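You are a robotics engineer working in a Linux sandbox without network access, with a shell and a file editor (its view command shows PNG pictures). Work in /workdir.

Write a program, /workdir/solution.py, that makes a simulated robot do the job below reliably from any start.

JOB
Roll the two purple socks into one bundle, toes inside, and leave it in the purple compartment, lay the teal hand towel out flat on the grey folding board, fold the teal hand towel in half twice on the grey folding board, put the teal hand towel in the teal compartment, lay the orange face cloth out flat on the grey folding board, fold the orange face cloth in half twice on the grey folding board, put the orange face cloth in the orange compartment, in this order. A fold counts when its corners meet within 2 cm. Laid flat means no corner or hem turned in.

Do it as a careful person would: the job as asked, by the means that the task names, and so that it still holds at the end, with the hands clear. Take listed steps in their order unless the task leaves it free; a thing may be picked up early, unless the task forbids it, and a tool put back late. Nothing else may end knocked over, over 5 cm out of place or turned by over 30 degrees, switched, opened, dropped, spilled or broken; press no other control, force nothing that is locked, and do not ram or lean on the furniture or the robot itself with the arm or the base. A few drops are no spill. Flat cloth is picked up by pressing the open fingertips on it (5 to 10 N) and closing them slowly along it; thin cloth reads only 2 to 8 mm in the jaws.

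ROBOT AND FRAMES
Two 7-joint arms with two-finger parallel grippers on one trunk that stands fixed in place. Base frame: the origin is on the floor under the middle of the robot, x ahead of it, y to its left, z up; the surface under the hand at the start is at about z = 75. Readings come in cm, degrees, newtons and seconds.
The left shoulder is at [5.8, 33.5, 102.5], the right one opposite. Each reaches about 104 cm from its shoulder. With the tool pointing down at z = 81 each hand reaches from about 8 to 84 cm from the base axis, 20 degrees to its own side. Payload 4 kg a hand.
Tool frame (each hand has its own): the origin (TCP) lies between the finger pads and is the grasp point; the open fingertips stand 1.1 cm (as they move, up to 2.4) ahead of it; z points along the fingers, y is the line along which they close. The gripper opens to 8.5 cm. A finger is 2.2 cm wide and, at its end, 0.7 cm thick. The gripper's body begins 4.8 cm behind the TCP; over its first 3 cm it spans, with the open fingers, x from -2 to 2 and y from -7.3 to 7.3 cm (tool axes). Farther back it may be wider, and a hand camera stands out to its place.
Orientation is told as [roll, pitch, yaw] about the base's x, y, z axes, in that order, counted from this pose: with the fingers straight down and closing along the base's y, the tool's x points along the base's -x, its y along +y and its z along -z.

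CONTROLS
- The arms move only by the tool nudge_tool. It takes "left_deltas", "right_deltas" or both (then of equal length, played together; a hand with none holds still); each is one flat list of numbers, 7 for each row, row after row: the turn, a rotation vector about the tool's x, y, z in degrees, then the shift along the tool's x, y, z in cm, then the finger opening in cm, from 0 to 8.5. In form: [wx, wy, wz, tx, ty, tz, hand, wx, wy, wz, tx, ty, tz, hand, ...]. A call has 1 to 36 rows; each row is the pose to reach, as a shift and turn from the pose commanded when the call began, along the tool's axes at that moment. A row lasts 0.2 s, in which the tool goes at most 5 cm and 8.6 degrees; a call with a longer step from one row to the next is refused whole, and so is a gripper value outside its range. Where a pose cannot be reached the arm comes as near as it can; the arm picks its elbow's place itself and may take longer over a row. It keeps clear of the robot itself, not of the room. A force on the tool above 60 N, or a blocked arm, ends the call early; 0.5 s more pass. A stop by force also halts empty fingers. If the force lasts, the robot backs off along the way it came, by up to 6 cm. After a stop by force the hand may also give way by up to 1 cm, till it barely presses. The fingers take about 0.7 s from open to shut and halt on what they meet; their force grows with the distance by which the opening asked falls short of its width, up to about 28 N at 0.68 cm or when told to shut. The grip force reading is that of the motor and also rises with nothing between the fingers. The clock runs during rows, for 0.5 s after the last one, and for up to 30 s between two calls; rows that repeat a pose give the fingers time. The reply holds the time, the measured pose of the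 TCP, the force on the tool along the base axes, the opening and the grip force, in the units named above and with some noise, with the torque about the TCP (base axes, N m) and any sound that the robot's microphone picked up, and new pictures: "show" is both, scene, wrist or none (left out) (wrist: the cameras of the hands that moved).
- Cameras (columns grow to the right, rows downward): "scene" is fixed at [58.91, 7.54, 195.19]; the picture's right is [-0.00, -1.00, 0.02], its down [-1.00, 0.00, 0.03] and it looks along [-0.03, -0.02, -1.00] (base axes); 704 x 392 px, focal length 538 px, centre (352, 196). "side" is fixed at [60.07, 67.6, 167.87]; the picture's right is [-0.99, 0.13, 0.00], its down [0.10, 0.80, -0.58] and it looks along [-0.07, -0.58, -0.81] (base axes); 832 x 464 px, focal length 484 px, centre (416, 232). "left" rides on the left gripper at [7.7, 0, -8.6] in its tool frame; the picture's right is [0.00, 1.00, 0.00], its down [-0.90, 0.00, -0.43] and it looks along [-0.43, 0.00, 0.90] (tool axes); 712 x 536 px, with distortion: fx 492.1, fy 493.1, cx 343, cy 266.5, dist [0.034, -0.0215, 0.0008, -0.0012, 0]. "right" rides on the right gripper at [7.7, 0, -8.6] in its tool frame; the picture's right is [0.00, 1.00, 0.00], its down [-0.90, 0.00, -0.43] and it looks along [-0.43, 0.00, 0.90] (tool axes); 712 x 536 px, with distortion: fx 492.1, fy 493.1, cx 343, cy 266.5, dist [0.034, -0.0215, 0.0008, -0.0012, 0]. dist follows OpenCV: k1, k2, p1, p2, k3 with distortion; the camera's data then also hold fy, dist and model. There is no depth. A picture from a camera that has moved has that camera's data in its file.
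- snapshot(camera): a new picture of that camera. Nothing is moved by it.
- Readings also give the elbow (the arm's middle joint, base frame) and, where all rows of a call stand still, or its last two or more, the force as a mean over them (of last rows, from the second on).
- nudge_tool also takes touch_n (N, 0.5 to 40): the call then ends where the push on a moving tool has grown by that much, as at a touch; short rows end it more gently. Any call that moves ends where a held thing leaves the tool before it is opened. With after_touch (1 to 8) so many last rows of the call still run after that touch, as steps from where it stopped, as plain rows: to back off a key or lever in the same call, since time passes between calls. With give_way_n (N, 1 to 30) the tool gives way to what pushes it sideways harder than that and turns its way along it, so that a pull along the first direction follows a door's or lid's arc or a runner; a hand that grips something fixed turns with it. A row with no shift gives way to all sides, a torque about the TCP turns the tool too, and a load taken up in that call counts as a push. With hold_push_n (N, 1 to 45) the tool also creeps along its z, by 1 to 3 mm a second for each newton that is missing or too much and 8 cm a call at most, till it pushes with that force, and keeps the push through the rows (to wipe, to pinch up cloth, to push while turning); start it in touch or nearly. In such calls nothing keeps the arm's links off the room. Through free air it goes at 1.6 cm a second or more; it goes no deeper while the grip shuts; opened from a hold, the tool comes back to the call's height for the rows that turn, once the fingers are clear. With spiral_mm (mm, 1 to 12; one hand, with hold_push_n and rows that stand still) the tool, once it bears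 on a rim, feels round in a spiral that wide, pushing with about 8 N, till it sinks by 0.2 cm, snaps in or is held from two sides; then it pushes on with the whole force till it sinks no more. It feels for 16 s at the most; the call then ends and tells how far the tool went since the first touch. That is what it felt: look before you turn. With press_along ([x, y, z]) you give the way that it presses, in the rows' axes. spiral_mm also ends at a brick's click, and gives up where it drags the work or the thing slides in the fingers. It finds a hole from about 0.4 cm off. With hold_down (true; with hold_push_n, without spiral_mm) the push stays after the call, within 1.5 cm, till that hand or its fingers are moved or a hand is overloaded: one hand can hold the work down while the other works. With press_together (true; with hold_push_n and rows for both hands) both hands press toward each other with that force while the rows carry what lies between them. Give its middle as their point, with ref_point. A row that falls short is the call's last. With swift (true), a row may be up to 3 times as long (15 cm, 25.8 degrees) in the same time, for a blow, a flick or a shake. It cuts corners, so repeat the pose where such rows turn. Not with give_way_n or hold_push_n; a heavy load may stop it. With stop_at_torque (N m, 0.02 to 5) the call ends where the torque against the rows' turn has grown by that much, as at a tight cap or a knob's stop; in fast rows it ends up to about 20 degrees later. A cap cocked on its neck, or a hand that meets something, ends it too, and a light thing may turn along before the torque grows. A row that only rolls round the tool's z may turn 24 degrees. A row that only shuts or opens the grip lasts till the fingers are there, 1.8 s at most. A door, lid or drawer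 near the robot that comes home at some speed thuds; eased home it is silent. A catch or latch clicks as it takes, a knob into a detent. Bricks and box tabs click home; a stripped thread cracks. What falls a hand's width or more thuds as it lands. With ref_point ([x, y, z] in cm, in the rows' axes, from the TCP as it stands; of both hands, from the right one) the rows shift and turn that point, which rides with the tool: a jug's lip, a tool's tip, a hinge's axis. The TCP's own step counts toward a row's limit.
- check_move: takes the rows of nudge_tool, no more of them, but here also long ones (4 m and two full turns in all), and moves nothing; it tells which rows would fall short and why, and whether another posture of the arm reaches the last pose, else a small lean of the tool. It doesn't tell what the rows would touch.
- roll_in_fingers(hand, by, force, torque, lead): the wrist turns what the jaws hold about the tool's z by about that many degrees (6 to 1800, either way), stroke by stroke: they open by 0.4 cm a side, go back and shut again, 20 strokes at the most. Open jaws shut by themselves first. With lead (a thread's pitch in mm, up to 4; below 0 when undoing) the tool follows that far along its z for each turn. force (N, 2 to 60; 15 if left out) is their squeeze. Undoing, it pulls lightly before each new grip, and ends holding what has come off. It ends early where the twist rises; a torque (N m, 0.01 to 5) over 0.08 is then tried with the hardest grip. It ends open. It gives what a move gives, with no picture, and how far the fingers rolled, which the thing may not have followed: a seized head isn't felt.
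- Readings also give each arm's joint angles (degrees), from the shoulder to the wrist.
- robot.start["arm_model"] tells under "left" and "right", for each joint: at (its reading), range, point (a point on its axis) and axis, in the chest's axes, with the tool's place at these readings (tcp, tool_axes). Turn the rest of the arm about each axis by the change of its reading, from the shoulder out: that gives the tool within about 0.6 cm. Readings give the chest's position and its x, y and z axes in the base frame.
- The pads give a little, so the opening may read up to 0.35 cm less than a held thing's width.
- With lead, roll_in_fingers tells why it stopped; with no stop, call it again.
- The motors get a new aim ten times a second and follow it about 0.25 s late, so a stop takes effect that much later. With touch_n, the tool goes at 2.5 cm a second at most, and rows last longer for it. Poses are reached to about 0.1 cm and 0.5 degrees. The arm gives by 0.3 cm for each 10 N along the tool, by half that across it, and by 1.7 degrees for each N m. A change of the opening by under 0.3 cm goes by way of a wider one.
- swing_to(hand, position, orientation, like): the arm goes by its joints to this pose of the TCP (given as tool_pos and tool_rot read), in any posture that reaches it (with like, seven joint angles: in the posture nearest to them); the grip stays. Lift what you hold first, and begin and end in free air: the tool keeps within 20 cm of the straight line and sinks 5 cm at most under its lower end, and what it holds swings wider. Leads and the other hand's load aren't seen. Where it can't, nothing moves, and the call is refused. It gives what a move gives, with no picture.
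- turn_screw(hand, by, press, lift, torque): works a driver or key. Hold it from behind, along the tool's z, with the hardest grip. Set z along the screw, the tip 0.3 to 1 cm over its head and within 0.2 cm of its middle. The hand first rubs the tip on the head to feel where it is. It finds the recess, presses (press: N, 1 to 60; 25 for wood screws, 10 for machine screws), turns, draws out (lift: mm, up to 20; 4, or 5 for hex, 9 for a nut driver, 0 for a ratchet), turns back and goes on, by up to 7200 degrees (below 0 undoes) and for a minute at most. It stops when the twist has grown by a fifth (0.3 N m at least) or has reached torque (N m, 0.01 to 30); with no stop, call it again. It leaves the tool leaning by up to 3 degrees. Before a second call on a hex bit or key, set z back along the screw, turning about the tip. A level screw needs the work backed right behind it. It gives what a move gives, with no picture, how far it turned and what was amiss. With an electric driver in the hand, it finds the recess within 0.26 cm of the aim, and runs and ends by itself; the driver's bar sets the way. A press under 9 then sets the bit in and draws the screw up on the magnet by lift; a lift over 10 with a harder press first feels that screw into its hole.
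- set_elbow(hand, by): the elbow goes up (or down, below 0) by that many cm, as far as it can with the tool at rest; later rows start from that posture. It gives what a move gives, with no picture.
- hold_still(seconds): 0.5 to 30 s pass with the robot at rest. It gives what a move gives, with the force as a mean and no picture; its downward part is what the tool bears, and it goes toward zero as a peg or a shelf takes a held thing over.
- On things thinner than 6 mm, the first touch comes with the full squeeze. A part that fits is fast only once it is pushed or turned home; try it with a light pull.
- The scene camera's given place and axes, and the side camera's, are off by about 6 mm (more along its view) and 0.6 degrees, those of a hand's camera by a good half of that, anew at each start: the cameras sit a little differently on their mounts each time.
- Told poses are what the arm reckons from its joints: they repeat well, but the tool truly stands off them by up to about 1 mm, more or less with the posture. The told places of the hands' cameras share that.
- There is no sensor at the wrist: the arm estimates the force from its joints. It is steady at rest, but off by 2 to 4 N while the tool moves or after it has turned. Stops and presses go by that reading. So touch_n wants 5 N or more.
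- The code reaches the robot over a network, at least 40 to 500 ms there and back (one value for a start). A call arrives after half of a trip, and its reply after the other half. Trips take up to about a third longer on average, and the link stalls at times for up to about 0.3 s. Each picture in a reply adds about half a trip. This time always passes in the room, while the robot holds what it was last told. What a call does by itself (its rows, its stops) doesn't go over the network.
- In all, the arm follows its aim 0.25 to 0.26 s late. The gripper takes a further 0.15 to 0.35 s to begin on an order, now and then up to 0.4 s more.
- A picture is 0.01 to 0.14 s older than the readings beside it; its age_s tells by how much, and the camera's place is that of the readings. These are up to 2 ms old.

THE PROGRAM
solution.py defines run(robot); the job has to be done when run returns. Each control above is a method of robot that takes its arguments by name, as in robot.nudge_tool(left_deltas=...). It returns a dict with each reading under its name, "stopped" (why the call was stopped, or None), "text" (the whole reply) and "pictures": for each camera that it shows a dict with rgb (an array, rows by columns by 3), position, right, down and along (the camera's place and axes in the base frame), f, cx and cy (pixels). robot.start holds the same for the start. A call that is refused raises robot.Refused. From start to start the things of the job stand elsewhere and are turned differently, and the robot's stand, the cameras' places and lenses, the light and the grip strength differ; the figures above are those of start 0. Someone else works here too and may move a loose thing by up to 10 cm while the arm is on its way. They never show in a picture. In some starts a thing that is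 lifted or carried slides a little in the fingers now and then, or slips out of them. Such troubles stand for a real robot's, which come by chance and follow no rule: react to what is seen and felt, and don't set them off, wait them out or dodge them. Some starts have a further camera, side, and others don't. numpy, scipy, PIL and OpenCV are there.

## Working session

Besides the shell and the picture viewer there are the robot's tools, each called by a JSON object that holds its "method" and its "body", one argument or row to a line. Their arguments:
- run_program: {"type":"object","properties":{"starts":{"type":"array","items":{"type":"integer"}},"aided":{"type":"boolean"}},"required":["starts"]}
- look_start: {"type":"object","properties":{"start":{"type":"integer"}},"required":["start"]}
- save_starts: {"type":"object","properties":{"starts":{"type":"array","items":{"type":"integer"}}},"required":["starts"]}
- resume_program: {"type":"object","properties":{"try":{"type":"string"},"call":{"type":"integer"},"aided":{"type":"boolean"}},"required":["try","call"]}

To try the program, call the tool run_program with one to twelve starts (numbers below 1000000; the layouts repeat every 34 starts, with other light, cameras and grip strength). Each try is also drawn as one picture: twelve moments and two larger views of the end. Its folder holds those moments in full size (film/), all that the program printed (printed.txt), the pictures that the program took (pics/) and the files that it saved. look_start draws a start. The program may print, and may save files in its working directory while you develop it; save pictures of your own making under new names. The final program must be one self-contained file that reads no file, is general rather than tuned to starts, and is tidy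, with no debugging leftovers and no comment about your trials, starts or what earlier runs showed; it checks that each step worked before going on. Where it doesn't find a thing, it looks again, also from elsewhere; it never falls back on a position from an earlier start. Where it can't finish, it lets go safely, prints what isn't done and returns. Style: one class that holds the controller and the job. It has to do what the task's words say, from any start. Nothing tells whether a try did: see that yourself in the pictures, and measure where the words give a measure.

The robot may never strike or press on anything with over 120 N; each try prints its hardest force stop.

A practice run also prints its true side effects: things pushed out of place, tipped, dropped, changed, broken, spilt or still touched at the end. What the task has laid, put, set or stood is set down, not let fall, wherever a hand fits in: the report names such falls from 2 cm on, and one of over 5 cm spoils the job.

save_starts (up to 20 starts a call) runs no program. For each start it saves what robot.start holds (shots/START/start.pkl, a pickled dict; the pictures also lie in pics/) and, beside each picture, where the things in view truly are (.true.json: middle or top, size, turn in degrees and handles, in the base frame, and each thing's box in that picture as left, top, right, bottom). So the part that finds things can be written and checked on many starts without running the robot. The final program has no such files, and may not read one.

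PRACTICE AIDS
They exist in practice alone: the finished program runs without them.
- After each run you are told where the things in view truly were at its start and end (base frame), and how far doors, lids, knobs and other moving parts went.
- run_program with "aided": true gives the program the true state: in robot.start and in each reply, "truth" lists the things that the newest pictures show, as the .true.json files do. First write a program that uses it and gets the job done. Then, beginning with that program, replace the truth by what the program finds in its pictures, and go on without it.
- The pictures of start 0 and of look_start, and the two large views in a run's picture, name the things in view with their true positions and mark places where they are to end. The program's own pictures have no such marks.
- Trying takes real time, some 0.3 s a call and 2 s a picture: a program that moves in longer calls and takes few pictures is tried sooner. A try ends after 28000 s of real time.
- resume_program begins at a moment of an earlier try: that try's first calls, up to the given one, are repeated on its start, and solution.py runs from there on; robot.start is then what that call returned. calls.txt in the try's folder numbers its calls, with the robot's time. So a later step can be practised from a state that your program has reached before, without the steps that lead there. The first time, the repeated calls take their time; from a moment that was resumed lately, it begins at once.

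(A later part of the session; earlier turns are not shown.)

```bash
cd /workdir/dev; cat e_cloth.py
```

```text
    # Laying a cloth flat

    def cloth(self, colour):
        """The mask of the cloth where it lies on the board, or None."""
        parts = blobs(self.coloured(colour) & AT_BOARD, 40)
        return parts[0] if parts else None

    def corners(self, mask):
        """The pointed places of an outline, each with how much it looks like one of the cloth's own corners."""
        rim, found = outline(mask), []
        creases = GRID[morph(mask, cv2.MORPH_ERODE, 0.5) & (self.crease > 0.3)]
        unseen = GRID[morph(mask, cv2.MORPH_DILATE, 0.3) & ~(self.seen & AT_BOARD)]
        ahead, behind = np.roll(rim, -18, 0) - rim, np.roll(rim, 18, 0) - rim
        angles = np.degrees(np.arctan2(np.cross(ahead, behind)[:, 2], (ahead * behind).sum(1))) % 360
        for i in np.flatnonzero((angles == ndimage.minimum_filter1d(angles, 31, mode='wrap')) & (angles < 140)):
            around = np.roll(rim, -i, 0) - rim[i]
            edges = [unit(around[s * 28] - around[s * 6]) for s in (1, -1)]
            spread, point = (abs(wrap(heading(a) - heading(b))) for a, b in (edges, around[[5, -5]]))
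            plain = np.sort(np.r_[np.linalg.norm(creases - rim[i], axis=1), [6.0] * 9])[8]
            cut = (np.linalg.norm(unseen - rim[i], axis=1) < 1.5).any()
            odds = 1.3 * min(plain, 3.5) - abs(spread - 86) / 18 - (point - 100) / 18 - 4 * cut - 1
            found.append({'index': i, 'place': rim[i], 'inward': unit(edges[0] + edges[1]), 'plain': plain,
                          'merit': 1 / (1 + np.exp(-odds)), 'x': (spread, point, plain, cut)})
        return found

    def fetch(self, colour, place=None):
        """Lift the cloth out of the tray, or from where it lies, and trail it onto the board."""
        for attempt in range(5):
            place = self.find_heap(colour)
            if place is None:
                continue
            hand = self.nearer_hand(place)
            self.look_at(hand, place + vec(0, 6 * SIDE[hand], 0), 0.5, 34)
            shown = self.coloured(colour)
            parts = [m for m in blobs(shown, 40) if length(GRID[m].mean(0) - place) < 15]
            if not parts:
                continue
            points = GRID[morph(parts[0], cv2.MORPH_ERODE, 2.6 + 0.5 * attempt)]
            if not len(points):
                continue
            spot = points[np.argmax(points @ way(heading(-at(np.sign(points.mean(0)), 0))))]
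            if self.pinch({hand: (at(spot, FLOOR + 0.6), attitude(90 * SIDE[hand]), 4.0, 0 * UP)}, (colour, shown)):
                self.trail(hand, colour, 0.7)
                return
            self.let_go([hand])
        raise GaveUp(f'the {colour} cloth could not be picked up')

    def find_heap(self, colour):
        """Roughly where a cloth lies away from the board and the compartments."""
        sorter = np.mean(list(self.bins.values()), (0, 1))
        elsewhere = np.linalg.norm(GRID - sorter, axis=-1) > 27
        hand = self.nearer_hand(-sorter)
        self.look_at(hand, vec(0, 41 * SIDE[hand], 0), 0.5, 40)
        parts = blobs(self.coloured(colour) & elsewhere, 40)
        return GRID[parts[0]].mean(0) if parts else None

    def trail(self, hand, colour, merit):
        """Let the cloth hang from one hand, then lay it across the board, low end first."""
        other = HANDS[hand == 'left']
        self.travel({other: self.park(other)})
        hang, side = np.hypot(*CLOTH_SIZE[colour]) - 4, SIDE[hand]
        axes, start = attitude(90 * side, 20, -90 * side), self.tip(hand)
        end = min(hang / 2 - 1, 17.0)
        path = [at(start, max(start[2], 18)), vec(-2, start[1], hang), vec(-2, (end - hang + 5) * side, hang + 1)]
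        laying = [vec(-2, (end - hang + 7) * side, hang - 6), vec(-2, (end - 6) * side, 7), vec(-2, end * side, 1.2)]
        self.move({hand: [self.fit(hand, p, axes) for p in path] + [(), ()] + [self.fit(hand, p, axes) for p in laying]})
        self.last_held, self.missed, self.lays = [(self.tip(hand), merit)], [], 0
        self.let_go([hand], 4.0)

    def misses(self, place):
        return sum(length(place - p) < 4 for p in self.missed)

    def pick_pair(self, colour, mask):
        """Two corners by which to hang the cloth, at best the ends of a long edge; and whether that edge lies free."""
        rim, (long, short) = outline(mask), CLOTH_SIZE[colour]
        corners = [c for c in self.corners(mask) if -MAT[0] - 3 < c['place'][0] < MAT[0] + 1]
        nearly_flat = area(mask) > 0.78 * long * short
        for corner in corners:
            corner['held'] = False
        for place, merit in self.last_held if corners and not nearly_flat else []:
            corner = min(corners, key=lambda c: length(c['place'] - place) - 3 * c['merit'])
            if length(corner['place'] - place) < 7:
                corner.update(held=True, merit=max(corner['merit'], 0.9 * merit), inward=unit(corner['inward'] + unit(at(place, 0) - corner['place'])))
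        to_edge = ndimage.distance_transform_edt((self.crease < 0.3) & morph(mask, cv2.MORPH_ERODE, 0.1)) * CELL
        best = (0.0, None)
        for one in corners:
            for other in corners:
                chord = other['place'] - one['place']
                span, along = length(chord), unit(chord)
                if length(chord + 4.2 * (other['inward'] - one['inward'])) < 14:
                    continue
                arc = np.roll(rim, -one['index'], 0)[:(other['index'] - one['index']) % len(rim)]
                straight = np.abs(np.cross(arc - one['place'], along)[:, 2]).max() < 2.5 + nearly_flat
                edge = straight and -6 < span - long < 1.5
                both = min(one['merit'], other['merit'])
                covered = np.mean(to_edge[cell(np.linspace(one['place'], other['place']))] > 1.2)
                score = 1 + one['merit'] + other['merit'] + 0.3 * along[1] ** 2 - 1.5 * covered
                score += np.interp(span - long, (-15, -5, 1, 3), (0, 0.6, 0.6, 0.1))
                score += (0, 0.3, -0.7)[one['held'] + other['held']]
                score += edge * (both + 2 * nearly_flat - 0.05 * along[1])
                score -= 0.6 * (straight and long > short + 5 and abs(span - short) < 2.5)
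                score -= sum(0.6 * self.misses(c['place']) + 0.1 * max(4.5 - c['plain'], 0) * (not c['held']) for c in (one, other))
                if score > best[0]:
                    best = score, (one, other, edge)
        return best[1]

    def edge_grip(self, point, inward, yaw, depth, cant, drift, sideways=None):
        """A grip with one finger off the cloth's edge at point and the other on the cloth."""
        spare = 0.9
        axes = tilt(heading(inward), cant) @ attitude(yaw, 0 if sideways is None else 12, 0 if sideways is None else heading(sideways))
        return at(point + (depth - spare) / 2 * inward, 0.25), axes, depth + spare, drift * (depth + spare) / 2 * inward

    def spread(self, colour, mask, one, other, edge):
        """Hang the cloth taut between both hands and lay it down like a curtain."""
        long, short = CLOTH_SIZE[colour]
        inward = np.cross(UP, unit(other['place'] - one['place']))
        held = dict(zip(HANDS, sorted((one, other), key=lambda c: -c['place'][1])))
        line = heading(held['left']['place'] - held['right']['place'])
        way_of, grips = self.P['lay'], {}
        for h, corner in held.items():
            yaw, along, misses = line - 90 + 90 * SIDE[h], -SIDE[h] * way(line), self.misses(corner['place'])
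            if edge and corner['merit'] > 0.6 and corner['plain'] > 4 and area(mask) > 0.56 * long * short and not misses:
                grips[h] = self.edge_grip(corner['place'] + 1.6 * along, inward, yaw, way_of['depth'], 4, way_of['drift'], along)
            else:
                spot = corner['place'] + (4.2 + 0.7 * misses) * corner['inward']
                grips[h] = at(spot, 0.6), attitude(yaw, 12, heading(along)), min(4.8 + 1.5 * misses, 8), 0 * UP
        gap = length(grips['left'][0] - grips['right'][0])
        for h, (tip, axes, width, shift) in grips.items():
            grips[h] = tip, tilt(line + 90 + 90 * SIDE[h], np.clip(3 * (20 - gap), 0, 18)) @ axes, width, shift

        def carry(*stations, **options):
            return self.move({h: [self.fit(h, centre + SIDE[h] * span / 2 * way(line),
                                           attitude(line - 90 + 90 * SIDE[h], np.clip(72 - 3 * span, 12, 30), line + 90 + 90 * SIDE[h]))
                                  for centre, line, span in stations] + [()] for h in HANDS}, **options)

        if self.pinch(grips, (colour, self.coloured(colour))):
            self.move({h: [(self.pos(h) + 3 * UP,), (), ()] for h in HANDS}, step=1.5)
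        if not all(map(self.holds, HANDS)):
            self.missed += [held[h]['place'] for h in HANDS if not self.holds(h)]
            self.move({h: [(self.pos(h) - np.clip(self.tip(h)[2] - 1.5, 0, 2.5) * self.holds(h) * UP,)] for h in HANDS})
            self.let_go(HANDS, 4.5)
            return
        centre, span = (self.tip('left') + self.tip('right')) / 2, max(length(self.tip('left') - self.tip('right')) - 2, 14)
        hang, v = short - 1.5 if edge else short + 5, np.clip(self.local(60, 0, 0)[1], long / 2 - 19.5, 19.5 - long / 2) * 0.7
        high = vec(4, v, hang + 6)
        carry((at(centre, 9), line, span), ((at(centre, 9) + high) / 2, (line + 90) / 2, span), (high, 90, span))
        most = long - 2.5 if edge else np.hypot(long, short) - 5
        if all(map(self.holds, HANDS)) and most > span:
            self.move({h: [(self.pos(h) + vec(0, SIDE[h] * (most - span) / 2, 0),)] for h in HANDS}, step=0.4, touch_n=5, retries=0)
        span = length(self.tip('left') - self.tip('right'))
        self.note('span', span)
        for h in HANDS:
            if self.holds(h) and not all(map(self.holds, HANDS)):
                self.trail(h, colour, held[h]['merit'])
                return
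        taut = span > long - 2
        span = min(span - 1.0, 39)
        profile = ((11.5, hang + 5), (11.5, hang), (-2.5, 9.5), (-10.5, 2.6), (way_of['end'], way_of['height']))
        carry(*[(vec(u, v, z), 90, span) for u, z in profile], step=3)
        self.last_held, self.missed = [(self.tip(h), 0.9 if taut else held[h]['merit']) for h in HANDS], []
        self.lays += 1
        self.let_go(HANDS, 3.6, vec(-1.8 * way_of['shift'], 0, 0))

    def lies_flat(self, colour, mask):
        """Whether the cloth shows whole with sharp corners, square to the board, long side across, and all on the board."""
        long, short = CLOTH_SIZE[colour]
        corners, rim = box(mask), outline(mask)
        sides = np.linalg.norm(corners - np.roll(corners, -1, 0), axis=1)
        blunt = []
        for corner in corners:
            around = np.roll(rim, -np.argmin(np.linalg.norm(rim - corner, axis=1)), 0) - corner
            blunt.append(abs(wrap(heading(around[22]) - heading(around[-22]))))
        self.note('sides', sides, area(mask), np.array(blunt), corners[:, :2].ravel())
        return (area(mask) > 0.955 * long * short and np.abs(sides - (long, short, long, short)).max() < 1.4 and max(blunt) < 112
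                and abs(wrap(heading(corners[0] - corners[1]) - 90)) < 12 and corners[:, 0].max() < 15
                and (np.abs(corners[:, :2]) < np.add(MAT, 0.6)).all())

    def flatten(self, colour):
        """Spread the cloth until it lies flat; gives its corners."""
        for _ in range(14):
            self.look(0.5)
            mask = self.cloth(colour)
            if mask is None:
                self.fetch(colour)
            elif self.lies_flat(colour, mask):
                self.last_held, self.missed, self.lays = [], [], 0
                return box(mask)
            else:
                pair = self.pick_pair(colour, mask)
                if pair is None or len(self.missed) > 3 or self.lays > 2 and area(mask) < 0.65 * np.prod(CLOTH_SIZE[colour]):
                    self.shake_out(colour, mask)
                else:
                    self.spread(colour, mask, *pair)
        raise GaveUp(f'the {colour} cloth could not be laid flat')

    def shake_out(self, colour, mask):
        """Lift the cloth by one corner and trail it anew."""
        corner = max(self.corners(mask), key=lambda c: c['merit'] - 0.4 * self.misses(c['place']) - 0.1 * max(c['place'][0] - 13, 0))
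        misses = self.misses(corner['place'])
        spot = corner['place'] + (4.2 + 0.7 * misses) * corner['inward']
        hand = self.nearer_hand(spot, 0 * UP)
        other = HANDS[hand == 'left']
        self.travel({other: self.park(other)})
        if self.pinch({hand: (at(spot, 0.6), attitude(90 * SIDE[hand]), min(4.8 + 1.5 * misses, 8), 0 * UP)}):
            self.trail(hand, colour, corner['merit'])
        else:
            self.missed.append(corner['place'])
            self.let_go([hand], 4.5)

    # Folding and putting away

    def turn_over(self, grips, goals, cant, height, lean):
        """Carry the held edges in an arc to their goals and let them lie down."""
        paths = {}
        for h, goal in goals.items():
            start = at(self.tip(h), 0)
            course, rise = unit(goal - start), length(goal - start) / 2
            paths[h] = [self.fit(h, start + f * (goal - start) + (z * rise + f * height) * UP,
                                 tilt(heading(course), -cant - lean * min(1.4 * f, 1)) @ grips[h][1])
                        for f, z in ((0.08, 0.3), (0.3, 0.72), (0.55, 0.82), (0.8, 0.52), (0.95, 0.16), (1, 0))] + [()]
        self.move(paths, step=2.5, show='wrist')
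        self.note('put')
        if lean:
            opening = tilt(heading(course), -lean) @ course
            self.let_go(list(goals), 3.0, -1.0 * opening, 1.5 * course)
        else:
            self.let_go(list(goals), 3.6, 1.7 * course)

    def fold_first(self, colour, corners):
        """Bring the two far corners onto the near ones."""
        way_of, grips, goals = self.P['first'], {}, {}
        for h, (far, near, far_other, near_other) in zip(HANDS, (corners[[3, 0, 2, 1]], corners[[2, 1, 3, 0]])):
            inward, along = unit(near - far), unit(far_other - far)
            yaw = wrap(heading(inward) - 180) + 90 * SIDE[h]
            grips[h] = self.edge_grip(far + 1.5 * along, inward, yaw, way_of['depth'], way_of['cant'], way_of['drift'], along)
            goals[h] = near + 1.5 * unit(near_other - near) - (way_of['depth'] + way_of['short']) * inward
        if not self.pinch(grips, (colour, self.coloured(colour))):
            self.let_go(HANDS)
            return False
        self.note('pinched')
        self.turn_over(grips, goals, way_of['cant'], way_of['height'], 0)
        return True

    def fold_second(self, colour, corners):
        """Bring the right end of the halved cloth onto its left end."""
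        way_of = self.P['second']
        start = corners[1] + way_of['aside'] * unit(corners[2] - corners[1])
        goal = corners[0] + way_of['aside'] * unit(corners[3] - corners[0])
        inward = unit(goal - start)
        hand = self.nearer_hand(start, goal + vec(0, 8, 0))
        other = HANDS[hand == 'left']
        yaw = self.wrist_yaw(hand, heading(inward) + 90, 180)
        grips = {hand: self.edge_grip(start, inward, yaw, way_of['depth'], way_of['cant'], way_of['drift'])}
        shown = self.coloured(colour)
        self.travel({other: self.park(other)})
        if not self.pinch(grips, (colour, shown)):
            self.let_go([hand])
            return False
        self.note('pinched')
        self.turn_over(grips, {hand: goal - (way_of['depth'] + way_of['short']) * inward}, way_of['cant'], way_of['height'], way_of['lean'])
        return True

    def stroke(self, spot, shift, z, push):
        """Slide the top layer along with a closed fingertip."""
        hand = self.nearer_hand(spot)
        other = HANDS[hand == 'left']
        point, axes = self.fit(hand, at(spot, z), attitude(self.wrist_yaw(hand, 45 * SIDE[hand], 180)))
        self.travel({hand: (point + 4 * UP, axes, 0), other: self.park(other)})
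        self.move({hand: [(point,)]}, step=1.5)
        self.move({hand: [()] * 4 + [(self.pos(hand) + shift,), (), ()]}, step=0.4, hold_push_n=push)
        self.move({hand: [(self.pos(hand) + 1 * UP,), (self.pos(hand) + 6 * UP,)]})

    def stow_cloth(self, colour, corners):
        """Take the folded cloth by its spine and draw it, trailing, over the wall into its compartment."""
        way_of = self.P['stow']
        spine, free = corners[1:3].mean(0), corners[[0, 3]].mean(0)
        inward, size = unit(free - spine), length(free - spine)
        goal = self.bins[colour].mean(0)
        hand = self.nearer_hand(spine, goal)
        other = HANDS[hand == 'left']
        yaw = self.wrist_yaw(hand, heading(inward) + 90, 180)
        shown = self.coloured(colour)
        self.travel({other: self.park(other)})
        if not self.pinch({hand: self.edge_grip(spine, inward, yaw, way_of['depth'], 12, way_of['drift'])}, (colour, shown)):
            self.let_go([hand])
            return False
        self.note('pinched')
        tow = 0.65 * size
        tail = at(self.tip(hand), 0) + tow * inward
        end = goal[1] - size / 2 + way_of['short']
        run, path = tail[1] + MAT[1] - 2, []
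        for v in np.linspace(tail[1] - 2, end + tow, 16):
            f = min((tail[1] - v) / run, 1)
            ahead = unit(vec((goal[0] - tail[0]) * 6 * f * (1 - f) / run, -1, 0) - inward * max(1 - 5 * f, 0))
            tip = vec(tail[0] + (goal[0] - tail[0]) * f * f * (3 - 2 * f), v, 0) + tow * ahead
            z = np.interp(-tip[1], (-tail[1] + tow, 19, -end - 3.5, -end), (2.5, way_of['lift'], way_of['lift'] - 0.5, FLOOR + way_of['height']))
            axes = attitude(yaw + np.clip(wrap(heading(-ahead) - heading(inward)), -20, 20), way_of['lean'], heading(-ahead))
            path.append(self.fit(hand, at(tip, z), axes))
        self.move({hand: path[:8]}, step=2, show='wrist')
        self.note('hanging')
        self.move({hand: path[8:] + [()]}, step=2, show='wrist')
        self.note('put')
        self.let_go([hand], 2.8, vec(0, 0.4, 0))
        self.look_at(hand, goal + vec(-3, size / 2 - 2, 0) * 0.5, 0.8, 32)
        return True
```

```bash
cd /workdir/runs; for d in 008_*; do echo "=== $d"; grep -E "F1ERR|F2ERR|STROKE|STOWERR|Traceback|GaveUp|Error|NOTE sides|PINCH FAILED|MOVED" $d/log.txt | sed -E 's/NOTE sides (\[[^]]*\]) ([0-9]+)[.0-9]* .*/sides \2/' | awk '{ if ($0 ~ /sides/) {printf "%s(%s) ", $NF, substr($0,2,5)} else {print ""; print $0} }' | grep -v '^$' | cut -c1-170; echo; done
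```

```text
=== 008_start12
198( 97.1) 223(124.4) 282(158.9) 420(191.1) 346(216.6) 254(246.9) 360(278.2) 595(303.9) 
[322.0 1369 #97] F1ERR [0.9 0.7] [ 1.3 -0.7]
[322.0 1369 #97] STROKE 1 [ 1.3 -0.7] 6
[332.9 1401 #102] F1ERR [0.9 0.6] [ 0.7 -0.2]
[353.2 1468 #109] F2ERR [-1.1 -1.1 -0.9 -0.1 -0.8 -2.2] spread 2.34
[353.2 1468 #109] STROKE [0.3 0.6] 6
[363.8 1498 #114] F2ERR [-1.2 -1.  -1.   0.  -0.8 -1.9] spread 2.06
[388.9 1607 #122] STOWERR [-1.2 -1.6 -0.7 -1.  -1.9 -4.8] spread 5.17 at [-15.2 -26.7  -0.1]
469(425.6) 529(452.5) 539(483.6) 
[497.9 2104 #153] PINCH FAILED
532(505.8) 551(538.7) 
[554.9 2278 #169] PINCH FAILED
563(561.1) 
[577.7 2326 #175] PINCH FAILED
563(583.9) 301(611.5) 331(639.5) 333(667.5) 333(699.0) 459(729.6) 477(757.7) 548(793.9) 
[823.8 3304 #247] Traceback (most recent call last):
    raise GaveUp(f'the {colour} cloth could not be laid flat')
<run_path>.GaveUp: the teal cloth could not be laid flat

=== 008_start13
560( 90.1) 561(121.6) 931(162.8) 977(187.9) 
[205.2  753 #60] F1ERR [-0.6  0.1] [ 0.9 -0.8]
[226.6  837 #67] F2ERR [ 0.5  0.  -0.4  0.1  0.3 -0.6] spread 0.99
[255.7  959 #77] STOWERR [ 0.9 -4.3  0.3 -4.8  1.3 -6.4] spread 6.52 at [-2.4 -2.3  0.6]
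203(285.4) 348(313.3) 459(346.5) 571(371.4) 570(396.2) 575(420.6) 578(445.1) 552(469.4) 552(494.3) 
[503.1 2217 #161] PINCH FAILED
544(510.9) 558(535.6) 571(560.8) 574(595.4) 
[613.5 2548 #200] F1ERR [-1.   0.1] [-0.7 -0.5]
[636.8 2627 #209] F2ERR [0.9 0.2 0.8 2.2 0.1 0.9] spread 2.34
[636.8 2627 #209] STROKE [-0.  -1.4] 3
[647.6 2662 #214] F2ERR [0.9 0.  0.7 1.5 0.1 0.2] spread 1.66
[653.1 2669 #216] MOVED
[653.1 2669 #216] PINCH FAILED

=== 008_start14
190( 94.4) 281(117.4) 382(147.5) 276(173.1) 461(200.3) 587(224.0) 
[245.4  834 #83] F1ERR [-1.4 -0.5] [-0.5  0. ]
[245.4  834 #83] STROKE 0 [-1.4 -0.5] 6
[255.9  864 #88] F1ERR [-0.7 -0.2] [-0.5 -0.1]
[274.9  930 #95] F2ERR [ 0.5  0.3  1.6 -0.1 -0.2 -1.8] spread 2.47
[274.9  930 #95] STROKE [-0.5  1.1] 6
[285.0  962 #100] F2ERR [ 0.6  0.4  1.3  0.1 -0.5 -1.4] spread 2.34
[309.1 1069 #108] STOWERR [ 0.5  0.1  0.5 -1.2 -1.2 -2.9] spread 3.44 at [-15.4 -26.6  -0.3]
554(342.6) 681(373.5) 447(408.3) 536(441.4) 362(470.8) 384(502.4) 
[518.9 2097 #165] PINCH FAILED
389(526.7) 560(560.5) 560(594.7) 321(621.8) 435(654.9) 496(686.2) 523(720.0) 414(749.9) 
[778.8 3092 #238] Traceback (most recent call last):
    raise GaveUp(f'the {colour} cloth could not be laid flat')
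<run_path>.GaveUp: the teal cloth could not be laid flat

=== 008_start15
364( 99.2) 605(130.2) 792(163.7) 933(187.6) 
[205.3  650 #61] F1ERR [-0.5 -0.2] [-0.9 -0.3]
[205.3  650 #61] STROKE 1 [-0.9 -0.3] 3
[215.9  682 #66] F1ERR [-0.5 -0.2] [-0.4  0. ]
[237.1  769 #73] F2ERR [ 0.5  0.1  0.7 -0.1 -0.5 -3.1] spread 3.35
[237.1  769 #73] STROKE [0.2 1.6] 3
[248.6  807 #78] F2ERR [ 0.4  0.2  0.7  0.7 -0.6 -1.7] spread 2.73
[275.8  953 #86] STOWERR [ 0.  -0.3  0.1 -0.9 -1.9 -4.1] spread 4.52 at [  2.5 -30.4  -0.3]
217(308.4) 434(341.1) 282(376.4) 289(407.0) 
[424.1 1665 #126] PINCH FAILED
289(430.9) 174(456.0) 178(492.6) 380(520.7) 543(545.6) 593(570.9) 
[587.9 2337 #179] F1ERR [-1.  -0.3] [-0.3 -0.2]
[607.5 2386 #186] F2ERR [ 1.2  1.5  0.2  0.8  0.8 -1. ] spread 2.53
[607.5 2386 #186] STROKE [0.1 0.8] 6
[618.2 2416 #191] F2ERR [ 1.3  1.6  0.3  1.1  0.9 -0.3] spread 2.06
[642.5 2532 #199] STOWERR [ 1.4  0.5  0.3  0.   0.8 -1.1] spread 1.71 at [-17.1 -27.4  -0.3]

=== 008_start17
454( 88.5) 696(118.1) 
[135.9  424 #42] PINCH FAILED
702(149.3) 725(180.2) 937(203.7) 969(227.2) 
[243.9  890 #80] F1ERR [-0.9  0.4] [-0.7 -0.4]
[243.9  890 #80] STROKE 0 [-0.9  0.4] 3
[254.1  920 #85] F1ERR [-0.4  0.2] [-0.7 -0.3]
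[274.3  999 #92] F2ERR [ 0.4 -0.3  0.3 -0.5 -0.6 -1.6] spread 1.71
[300.3 1110 #102] STOWERR [ 0.5 -0.   1.9 -1.6  2.3 -4.9] spread 5.45 at [-6.1 -4.3  0.4]
207(331.7) 385(362.7) 560(402.3) 
[410.4 1657 #137] PINCH FAILED
561(417.5) 571(440.6) 397(464.5) 526(496.5) 362(519.9) 188(550.8) 166(583.1) 198(614.7) 235(639.9) 
[649.3 2775 #221] PINCH FAILED
238(655.2) 169(677.9) 
[680.5 2920 #232] MOVED
[680.5 2920 #232] PINCH FAILED
[685.2 2927 #234] Traceback (most recent call last):
    raise GaveUp(f'the {colour} cloth could not be laid flat')
<run_path>.GaveUp: the orange cloth could not be laid flat

=== 008_start18
245(103.4) 331(135.8) 570(165.1) 598(189.1) 
[209.1  681 #67] F1ERR [-1.   0.4] [-1.1 -0.1]
[228.0  748 #74] F2ERR [ 0.8 -0.6  0.4 -0.  -0.5 -1.8] spread 2.01
[228.0  748 #74] STROKE [0.5 0.6] 3
[238.0  777 #79] F2ERR [ 1.1 -0.3  0.7  0.3 -0.3 -1.3] spread 1.88
[262.0  887 #87] STOWERR [ 1.2  0.2  1.2  0.1 -0.  -1.5] spread 2.09 at [-16.9 -27.3  -0.2]
382(294.9) 320(330.7) 370(356.8) 405(383.1) 338(413.0) 277(443.4) 298(473.6) 391(502.7) 482(532.3) 493(568.2) 662(599.4) 714(622.0) 469(648.7) 242(678.1) 
[707.2 2940 #221] Traceback (most recent call last):
    raise GaveUp(f'the {colour} cloth could not be laid flat')
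<run_path>.GaveUp: the teal cloth could not be laid flat

=== 008_start19
338(100.3) 331(129.2) 501(157.5) 850(187.5) 957(210.4) 
[225.8  808 #70] F1ERR [0.2 1.1] [-0.2  0.4]
[246.3  890 #77] F2ERR [-0.2 -1.1 -0.6 -1.4 -0.5 -2.1] spread 2.16
[270.2 1027 #85] STOWERR [-0.6 -1.7 -1.1 -2.8 -2.5 -4.7] spread 5.32 at [  2.6 -30.1  -0.2]
202(300.2) 324(331.2) 287(359.3) 
[373.9 1523 #115] PINCH FAILED
272(381.4) 312(412.8) 219(440.2) 329(469.9) 543(499.1) 603(520.6) 
[537.8 2226 #169] F1ERR [-0.6  0.1] [-18.3 -10.2]

=== 008_start20
330( 90.8) 555(125.7) 925(151.3) 930(179.5) 861(205.2) 943(230.3) 
[248.2  923 #78] F1ERR [2.3 1.3] [-1.1 -0.3]
[248.2  923 #78] STROKE 0 [2.3 1.3] 3
[260.4  961 #83] F1ERR [0.9 0.3] [-1.1 -0.3]
[283.2 1052 #90] F2ERR [-0.9 -0.5  0.6 -0.6 -0.8 -4. ] spread 4.08
[283.2 1052 #90] STROKE [-0.3  2.1] 3
[295.0 1094 #95] F2ERR [-0.9 -0.4  0.7  0.7 -2.3 -2.3] spread 4.24
[326.1 1232 #105] STOWERR [-1.2 -1.8 -0.1 -0.7 -2.2 -4.9] spread 5.38 at [ 1.9 -9.3  0.9]
262(360.9) 274(390.9) 310(424.7) 261(458.1) 220(487.4) 241(521.4) 225(551.5) 314(586.8) 250(616.1) 253(648.4) 242(685.6) 200(714.3) 227(750.2) 330(777.5) 
[809.2 3502 #239] Traceback (most recent call last):
    raise GaveUp(f'the {colour} cloth could not be laid flat')
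<run_path>.GaveUp: the orange cloth could not be laid flat

=== 008_start22
484( 99.6) 430(130.5) 424(162.5) 323(195.0) 402(224.3) 448(250.9) 847(281.1) 687(310.9) 656(340.9) 738(384.0) 488(427.2) 332(456.2) 510(487.6) 522(518.5) 
[547.7 2334 #161] Traceback (most recent call last):
    raise GaveUp(f'the {colour} cloth could not be laid flat')
<run_path>.GaveUp: the teal cloth could not be laid flat

=== 008_start25
544( 86.5) 593(113.8) 920(137.4) 966(160.9) 
[178.2  581 #60] F1ERR [-1.3  0. ] [-1.8  0.5]
[178.2  581 #60] STROKE 1 [-1.8  0.5] 3
[188.7  603 #65] F1ERR [-1.2  0. ] [-0.4 -0.4]
[210.4  689 #72] F2ERR [ 1.2  0.2  0.4 -0.2 -1.1 -2.4] spread 3.47
[210.4  689 #72] STROKE [1.  1.4] 3
[221.1  728 #77] F2ERR [ 1.7  0.9  0.9  0.8 -0.6 -1.3] spread 3.19
[251.9  862 #87] STOWERR [ 2.1 -0.8  1.2 -1.9  0.7 -4.9] spread 4.95 at [-3.6 -6.3  0.3]
175(284.5) 323(310.6) 415(343.1) 590(367.6) 
[385.9 1604 #130] F1ERR [-1.3  0.3] [0.4 0.2]
[385.9 1604 #130] STROKE 0 [-1.3  0.3] 6
[396.2 1635 #135] F1ERR [-0.9  0.2] [0.4 0.1]
[417.1 1729 #142] F2ERR [  0.9  -0.2  -0.1  -3.9  -2.3 -14.2] spread 14.37
47(419.8) 64(444.4) 266(468.3) 
[485.1 2077 #163] PINCH FAILED
267(492.9) 208(525.1) 235(555.4) 514(581.9) 541(615.2) 560(638.7) 544(662.6) 544(686.0) 542(709.1) 310(741.7) 367(773.0) 
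[795.5 3302 #271] Traceback (most recent call last):
    raise GaveUp(f'the {colour} cloth could not be laid flat')
<run_path>.GaveUp: the orange cloth could not be laid flat

=== 008_start28
206(102.5) 233(130.7) 480(158.7) 597(182.2) 
[197.4  741 #62] F1ERR [-1.6 -0.5] [-1.6 -0.1]
[197.4  741 #62] STROKE 0 [-1.6 -0.5] 6
[206.9  770 #67] F1ERR [-1.2 -0.2] [-1.7 -0.2]
[224.4  829 #74] F2ERR [ 1.3  0.1  2.1 -0.8  0.7 -2.2] spread 2.38
[247.2  938 #82] STOWERR [ 1.7 -0.2  3.2 -1.3  1.1 -3.1] spread 3.42 at [-16.6 -26.1  -0.2]
409(279.0) 626(308.8) 672(332.8) 924(354.3) 
[369.8 1572 #125] F1ERR [-1.2  0.1] [-1.3  0.2]
[369.8 1572 #125] STROKE 1 [-1.3  0.2] 6
[379.3 1603 #130] F1ERR [-1.2  0.1] [-1.1  0.1]
[398.3 1670 #137] F2ERR [ 1.1  0.5  1.1  1.6 -0.4 -0.1] spread 2.26
[398.3 1670 #137] STROKE [0.  0.8] 6
[407.4 1697 #142] F2ERR [ 1.3  0.7  1.2  1.9 -0.5  0.3] spread 2.33
[432.6 1828 #150] STOWERR [ 1.2 -1.6  0.8 -0.4 -1.5 -2.8] spread 3.25 at [  1.5 -34.6  -0.3]

=== 008_start33
408( 80.0) 899(111.0) 686(133.6) 614(161.9) 304(186.7) 
[189.2  675 #63] MOVED
[189.2  675 #63] PINCH FAILED
304(195.1) 368(218.8) 
[221.2  851 #76] MOVED
[221.2  851 #76] PINCH FAILED
374(227.2) 297(256.6) 713(296.8) 617(335.1) 463(366.6) 638(397.2) 616(419.9) 
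[439.1 1903 #150] Traceback (most recent call last):
    raise GaveUp(f'the {colour} cloth could not be laid flat')
<run_path>.GaveUp: the teal cloth could not be laid flat
```

```bash
cd /workdir/dev; cat ana.py pinches.py sheet.py crop.py plans.py mont.py t_pair.py
```

```text
import sys,json,numpy as np
np.set_printoptions(precision=1,suppress=True,linewidth=220)
for d in sys.argv[2:]:
    print('==',d); last=None
    for r in map(json.loads,open(d+'/data.jsonl')):
        if r['stage'] not in sys.argv[1].split(',') or not r['true']: continue
        key={'f1':'first','f2':'second','stow':'stow','flat':'lay'}.get(r['stage'])
        if key and r.get('P') and (r['stage'],r['P'][key])!=last:
            last=(r['stage'],r['P'][key]); print('  P',r['stage'],' '.join('%s=%s'%kv for kv in r['P'][key].items()))
        t=r['true'][0]; c=np.array(t['c'])
        print('  ',r['stage'],r['tag'],'d%d'%r['k'],' '.join('(%.1f %.1f %.1f)'%tuple(x) for x in c),'open',t['open'],'top',t['top'], ' '.join('%s o%.2f @%s'%(h[0],r['opening'][h],np.array(r['tips'][h])) for h in r.get('tips',[]) if r['opening'][h]<3))
import sys,re
for d in sys.argv[1:]:
    L=open(d+'/log.txt').read().split('\n'); print('==',d)
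    for i,l in enumerate(L):
        if 'hold_push_n,show' in l:
            g=re.findall(r' ([lr]) \[([^\]]*)\] F \[([^\]]*)\] o([\d.]+)',l); s=l[:17]+' '.join('%s(%s) o%s'%(a,' '.join(b.split()),o) for a,b,c,o in g)
            pre=[x for x in L[max(0,i-8):i] if ' pair ' in x]
            for m in L[i+1:i+14]:
                if 'swift' in m: break
                if 'left the tool' in m: s+='  LOST '+re.search(r'row \d+ \(\w',m).group(0)
                elif 'NOTE span' in m: s+='  span '+m.split()[-1][:4]
                elif 'FAILED' in m: s+='  FAILED'
                elif ' . nudge' in m: s+=' |'+'/'.join(re.findall(r' o([\d.]+)',m))
            print(s, pre[-1][22:] if pre else '')
"""contact sheet of the plans of runs, one row per run: sheet.py PATTERN WIDTH COLS dirs..."""
import sys,glob,cv2,numpy as np,json,re
pat,w,cols=sys.argv[1],int(sys.argv[2]),int(sys.argv[3]); rows=[]
for d in sys.argv[4:]:
    R={r['k']:r for r in map(json.loads,open(d+'/data.jsonl')) if 'col' in r}; row=[]
    for f in sorted(glob.glob(d+'/d[0-9]*')):
        if not re.search(pat,f.split('/')[-1]): continue
        im=cv2.imread(f); k=int(f.split('/')[-1][1:4])
        if k in R and f.endswith('png'):
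            for t in R[k]['true']:
                for i,c in enumerate(t['c']): cv2.circle(im,(int((64-c[1])*10-R[k]['col']),int((24-c[0])*10)),max(4,1100//w),[(0,0,255),(0,255,0),(255,0,0),(255,0,255)][i],-1)
        im=cv2.resize(im,(w,w*25//27),interpolation=cv2.INTER_AREA); cv2.putText(im,d.split('start')[-1]+':'+f.split('/')[-1][1:-4],(2,11),0,.38,(0,255,255),1); row.append(im)
    while len(row)%cols: row.append(row[0]*0)
    rows+=[np.hstack(row[i:i+cols]) for i in range(0,len(row),cols)]
cv2.imwrite('/workdir/pics/m.jpg',np.vstack(rows),[1,90])
import sys,json,cv2,numpy as np
# crop.py HALF SCALE COLS dir:k ...
half,sc,cols=int(sys.argv[1]),float(sys.argv[2]),int(sys.argv[3]); ims=[]
import glob
for a in sys.argv[4:]:
    d,k=a.split(':'); k=int(k); r=[r for r in map(json.loads,open(d+'/data.jsonl')) if r['k']==k and 'col' in r][0]
    im=cv2.imread(glob.glob(d+'/d%03d_*'%k)[0]); c=np.array(r['true'][0]['c'])
    P=np.stack([(64-c[:,1])*10-r['col'],(24-c[:,0])*10],1); m=P.mean(0)+[half*.45,-half*.35]
    M=np.array([[sc,0,sc*(half-m[0])],[0,sc,sc*(half-m[1])]]); o=cv2.warpAffine(im,M,(int(2*half*sc),)*2,flags=cv2.INTER_CUBIC)
    for i,p in enumerate(P): cv2.circle(o,tuple((M@[*p,1]).astype(int).tolist()),3,[(0,0,255),(0,255,0),(255,0,0),(255,0,255)][i],-1)
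    cv2.putText(o,d.split('start')[-1]+':%d'%k,(2,14),0,.5,(0,255,255),1); ims.append(o)
while len(ims)%cols: ims.append(ims[0]*0)
cv2.imwrite('/workdir/pics/m.jpg',np.vstack([np.hstack(ims[i:i+cols]) for i in range(0,len(ims),cols)]),[1,92])
import sys,json,glob,cv2,numpy as np,types,importlib
sys.path.insert(0,'/workdir')
import solution as S
def load(d,r):
    im=cv2.imread(glob.glob(d+'/d%03d_*'%r['k'])[0])[:,:,::-1]
    j=S.Job.__new__(S.Job); j.plan=np.zeros(S.GRID.shape,'f4'); j.seen=np.zeros(S.U.shape,bool); c=r['col']
    j.seen[:,c:c+im.shape[1]]=im.max(-1)>0; j.plan[:,c:c+im.shape[1]]=np.log((im+.5)/128)*(im.max(-1)>0)[...,None]; j.steep=j.seen*1.0
    j.crease=S.ndimage.gaussian_gradient_magnitude(j.plan.mean(-1),1.0)/S.CELL; j.last_held=[]; j.missed=[]; j.note=lambda *a:None
    if glob.glob(d+'/c%03d.png'%r['k']): j.crease[:,c:c+im.shape[1]]=cv2.imread(d+'/c%03d.png'%r['k'],0)/100
    return j
def each(dirs,stages,tags=('look',)):
    for d in dirs:
        last=None
        for r in map(json.loads,open(d+'/data.jsonl')):
            if r['stage'] in stages and r['tag'] in tags and r['true']:
                c=np.array(r['true'][0]['c'])
                if last is not None and np.abs(c-last).max()<.4: continue
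                last=c; yield d,r,load(d,r),c
import sys,cv2,numpy as np,glob,os
def mont(files,out,cols=3,w=470):
    ims=[]
    for f in files:
        im=cv2.imread(f); h=int(w*0.753)
        s=min(w/im.shape[1],h/im.shape[0]); r=cv2.resize(im,None,fx=s,fy=s,interpolation=cv2.INTER_AREA)
        c=np.zeros((h,w,3),np.uint8); c[:r.shape[0],:r.shape[1]]=r[:h,:w]
        cv2.putText(c,os.path.basename(f)[:-4],(4,16),0,0.55,(0,255,255),2); ims.append(c)
    while len(ims)%cols: ims.append(ims[0]*0)
    cv2.imwrite(out,np.vstack([np.hstack(ims[i:i+cols]) for i in range(0,len(ims),cols)]),[cv2.IMWRITE_JPEG_QUALITY,90])
if __name__=='__main__':
    cols=int(sys.argv[1]); w=int(sys.argv[2])
    mont(sys.argv[3:],'/workdir/pics/m.jpg',cols,w)
from plans import *
from solution import *
N=12 if len(sys.argv)<3 else 7;ims=[];X=[]
for d,r,job,c in each(sorted(glob.glob('/workdir/runs/%s_start*'%sys.argv[1])),('flat',)):
    m=job.cloth(r['what'])
    if m is None or len(sys.argv)>2 and not (r['what']=='teal' and .4<r['true'][0]['open']<.8): continue
    notes=[]; job.note=lambda *a:notes.append(a); ok=job.lies_flat(r['what'],m)
    if r['true'][0]['open']>.88: print(d[-2:],r['k'],r['what'],r['true'][0]['open'],c[:,2].max(),ok,notes[0][1].round(1),round(notes[0][2]),notes[0][3].round())
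    im=np.ascontiguousarray(np.clip(np.exp(job.plan)*150,0,255).astype('u1')[:,370:910,::-1]); px=lambda p:(int((27-p[1])*10),int((24-p[0])*10))
    for k in job.corners(m):
        cv2.putText(im,'%d'%(k['merit']*10),px(k['place']),0,1.2,(0,255,255),3); X.append((k['merit'],np.linalg.norm(c[:,:2]-k['place'][:2],axis=1).min()<1.6,*k['x']))
    for p in c: cv2.circle(im,px(p),7,(0,0,255),-1)
    p=job.pick_pair(r['what'],m)
    if p and not ok: cv2.line(im,px(p[0]['place']),px(p[1]['place']),(0,255,0) if p[2] else (255,0,0),4)
    ims.append(cv2.resize(im,(166,154) if len(sys.argv)<3 else (270,250),interpolation=cv2.INTER_AREA))
X=np.array(X,float); y=X[:,1]>0; print('auc',(X[y,0][:,None]>X[~y,0][None]).mean()); print([(round(a,1),int(((X[:,0]>a)&(X[:,0]<a+.2)).sum()),y[(X[:,0]>a)&(X[:,0]<a+.2)].mean().round(2)) for a in np.arange(0,1,.2)])
while len(ims)%N: ims.append(ims[0]*0)
cv2.imwrite('/workdir/pics/m.jpg',np.vstack([np.hstack(ims[i:i+N]) for i in range(0,len(ims),N)]),[1,90])
```

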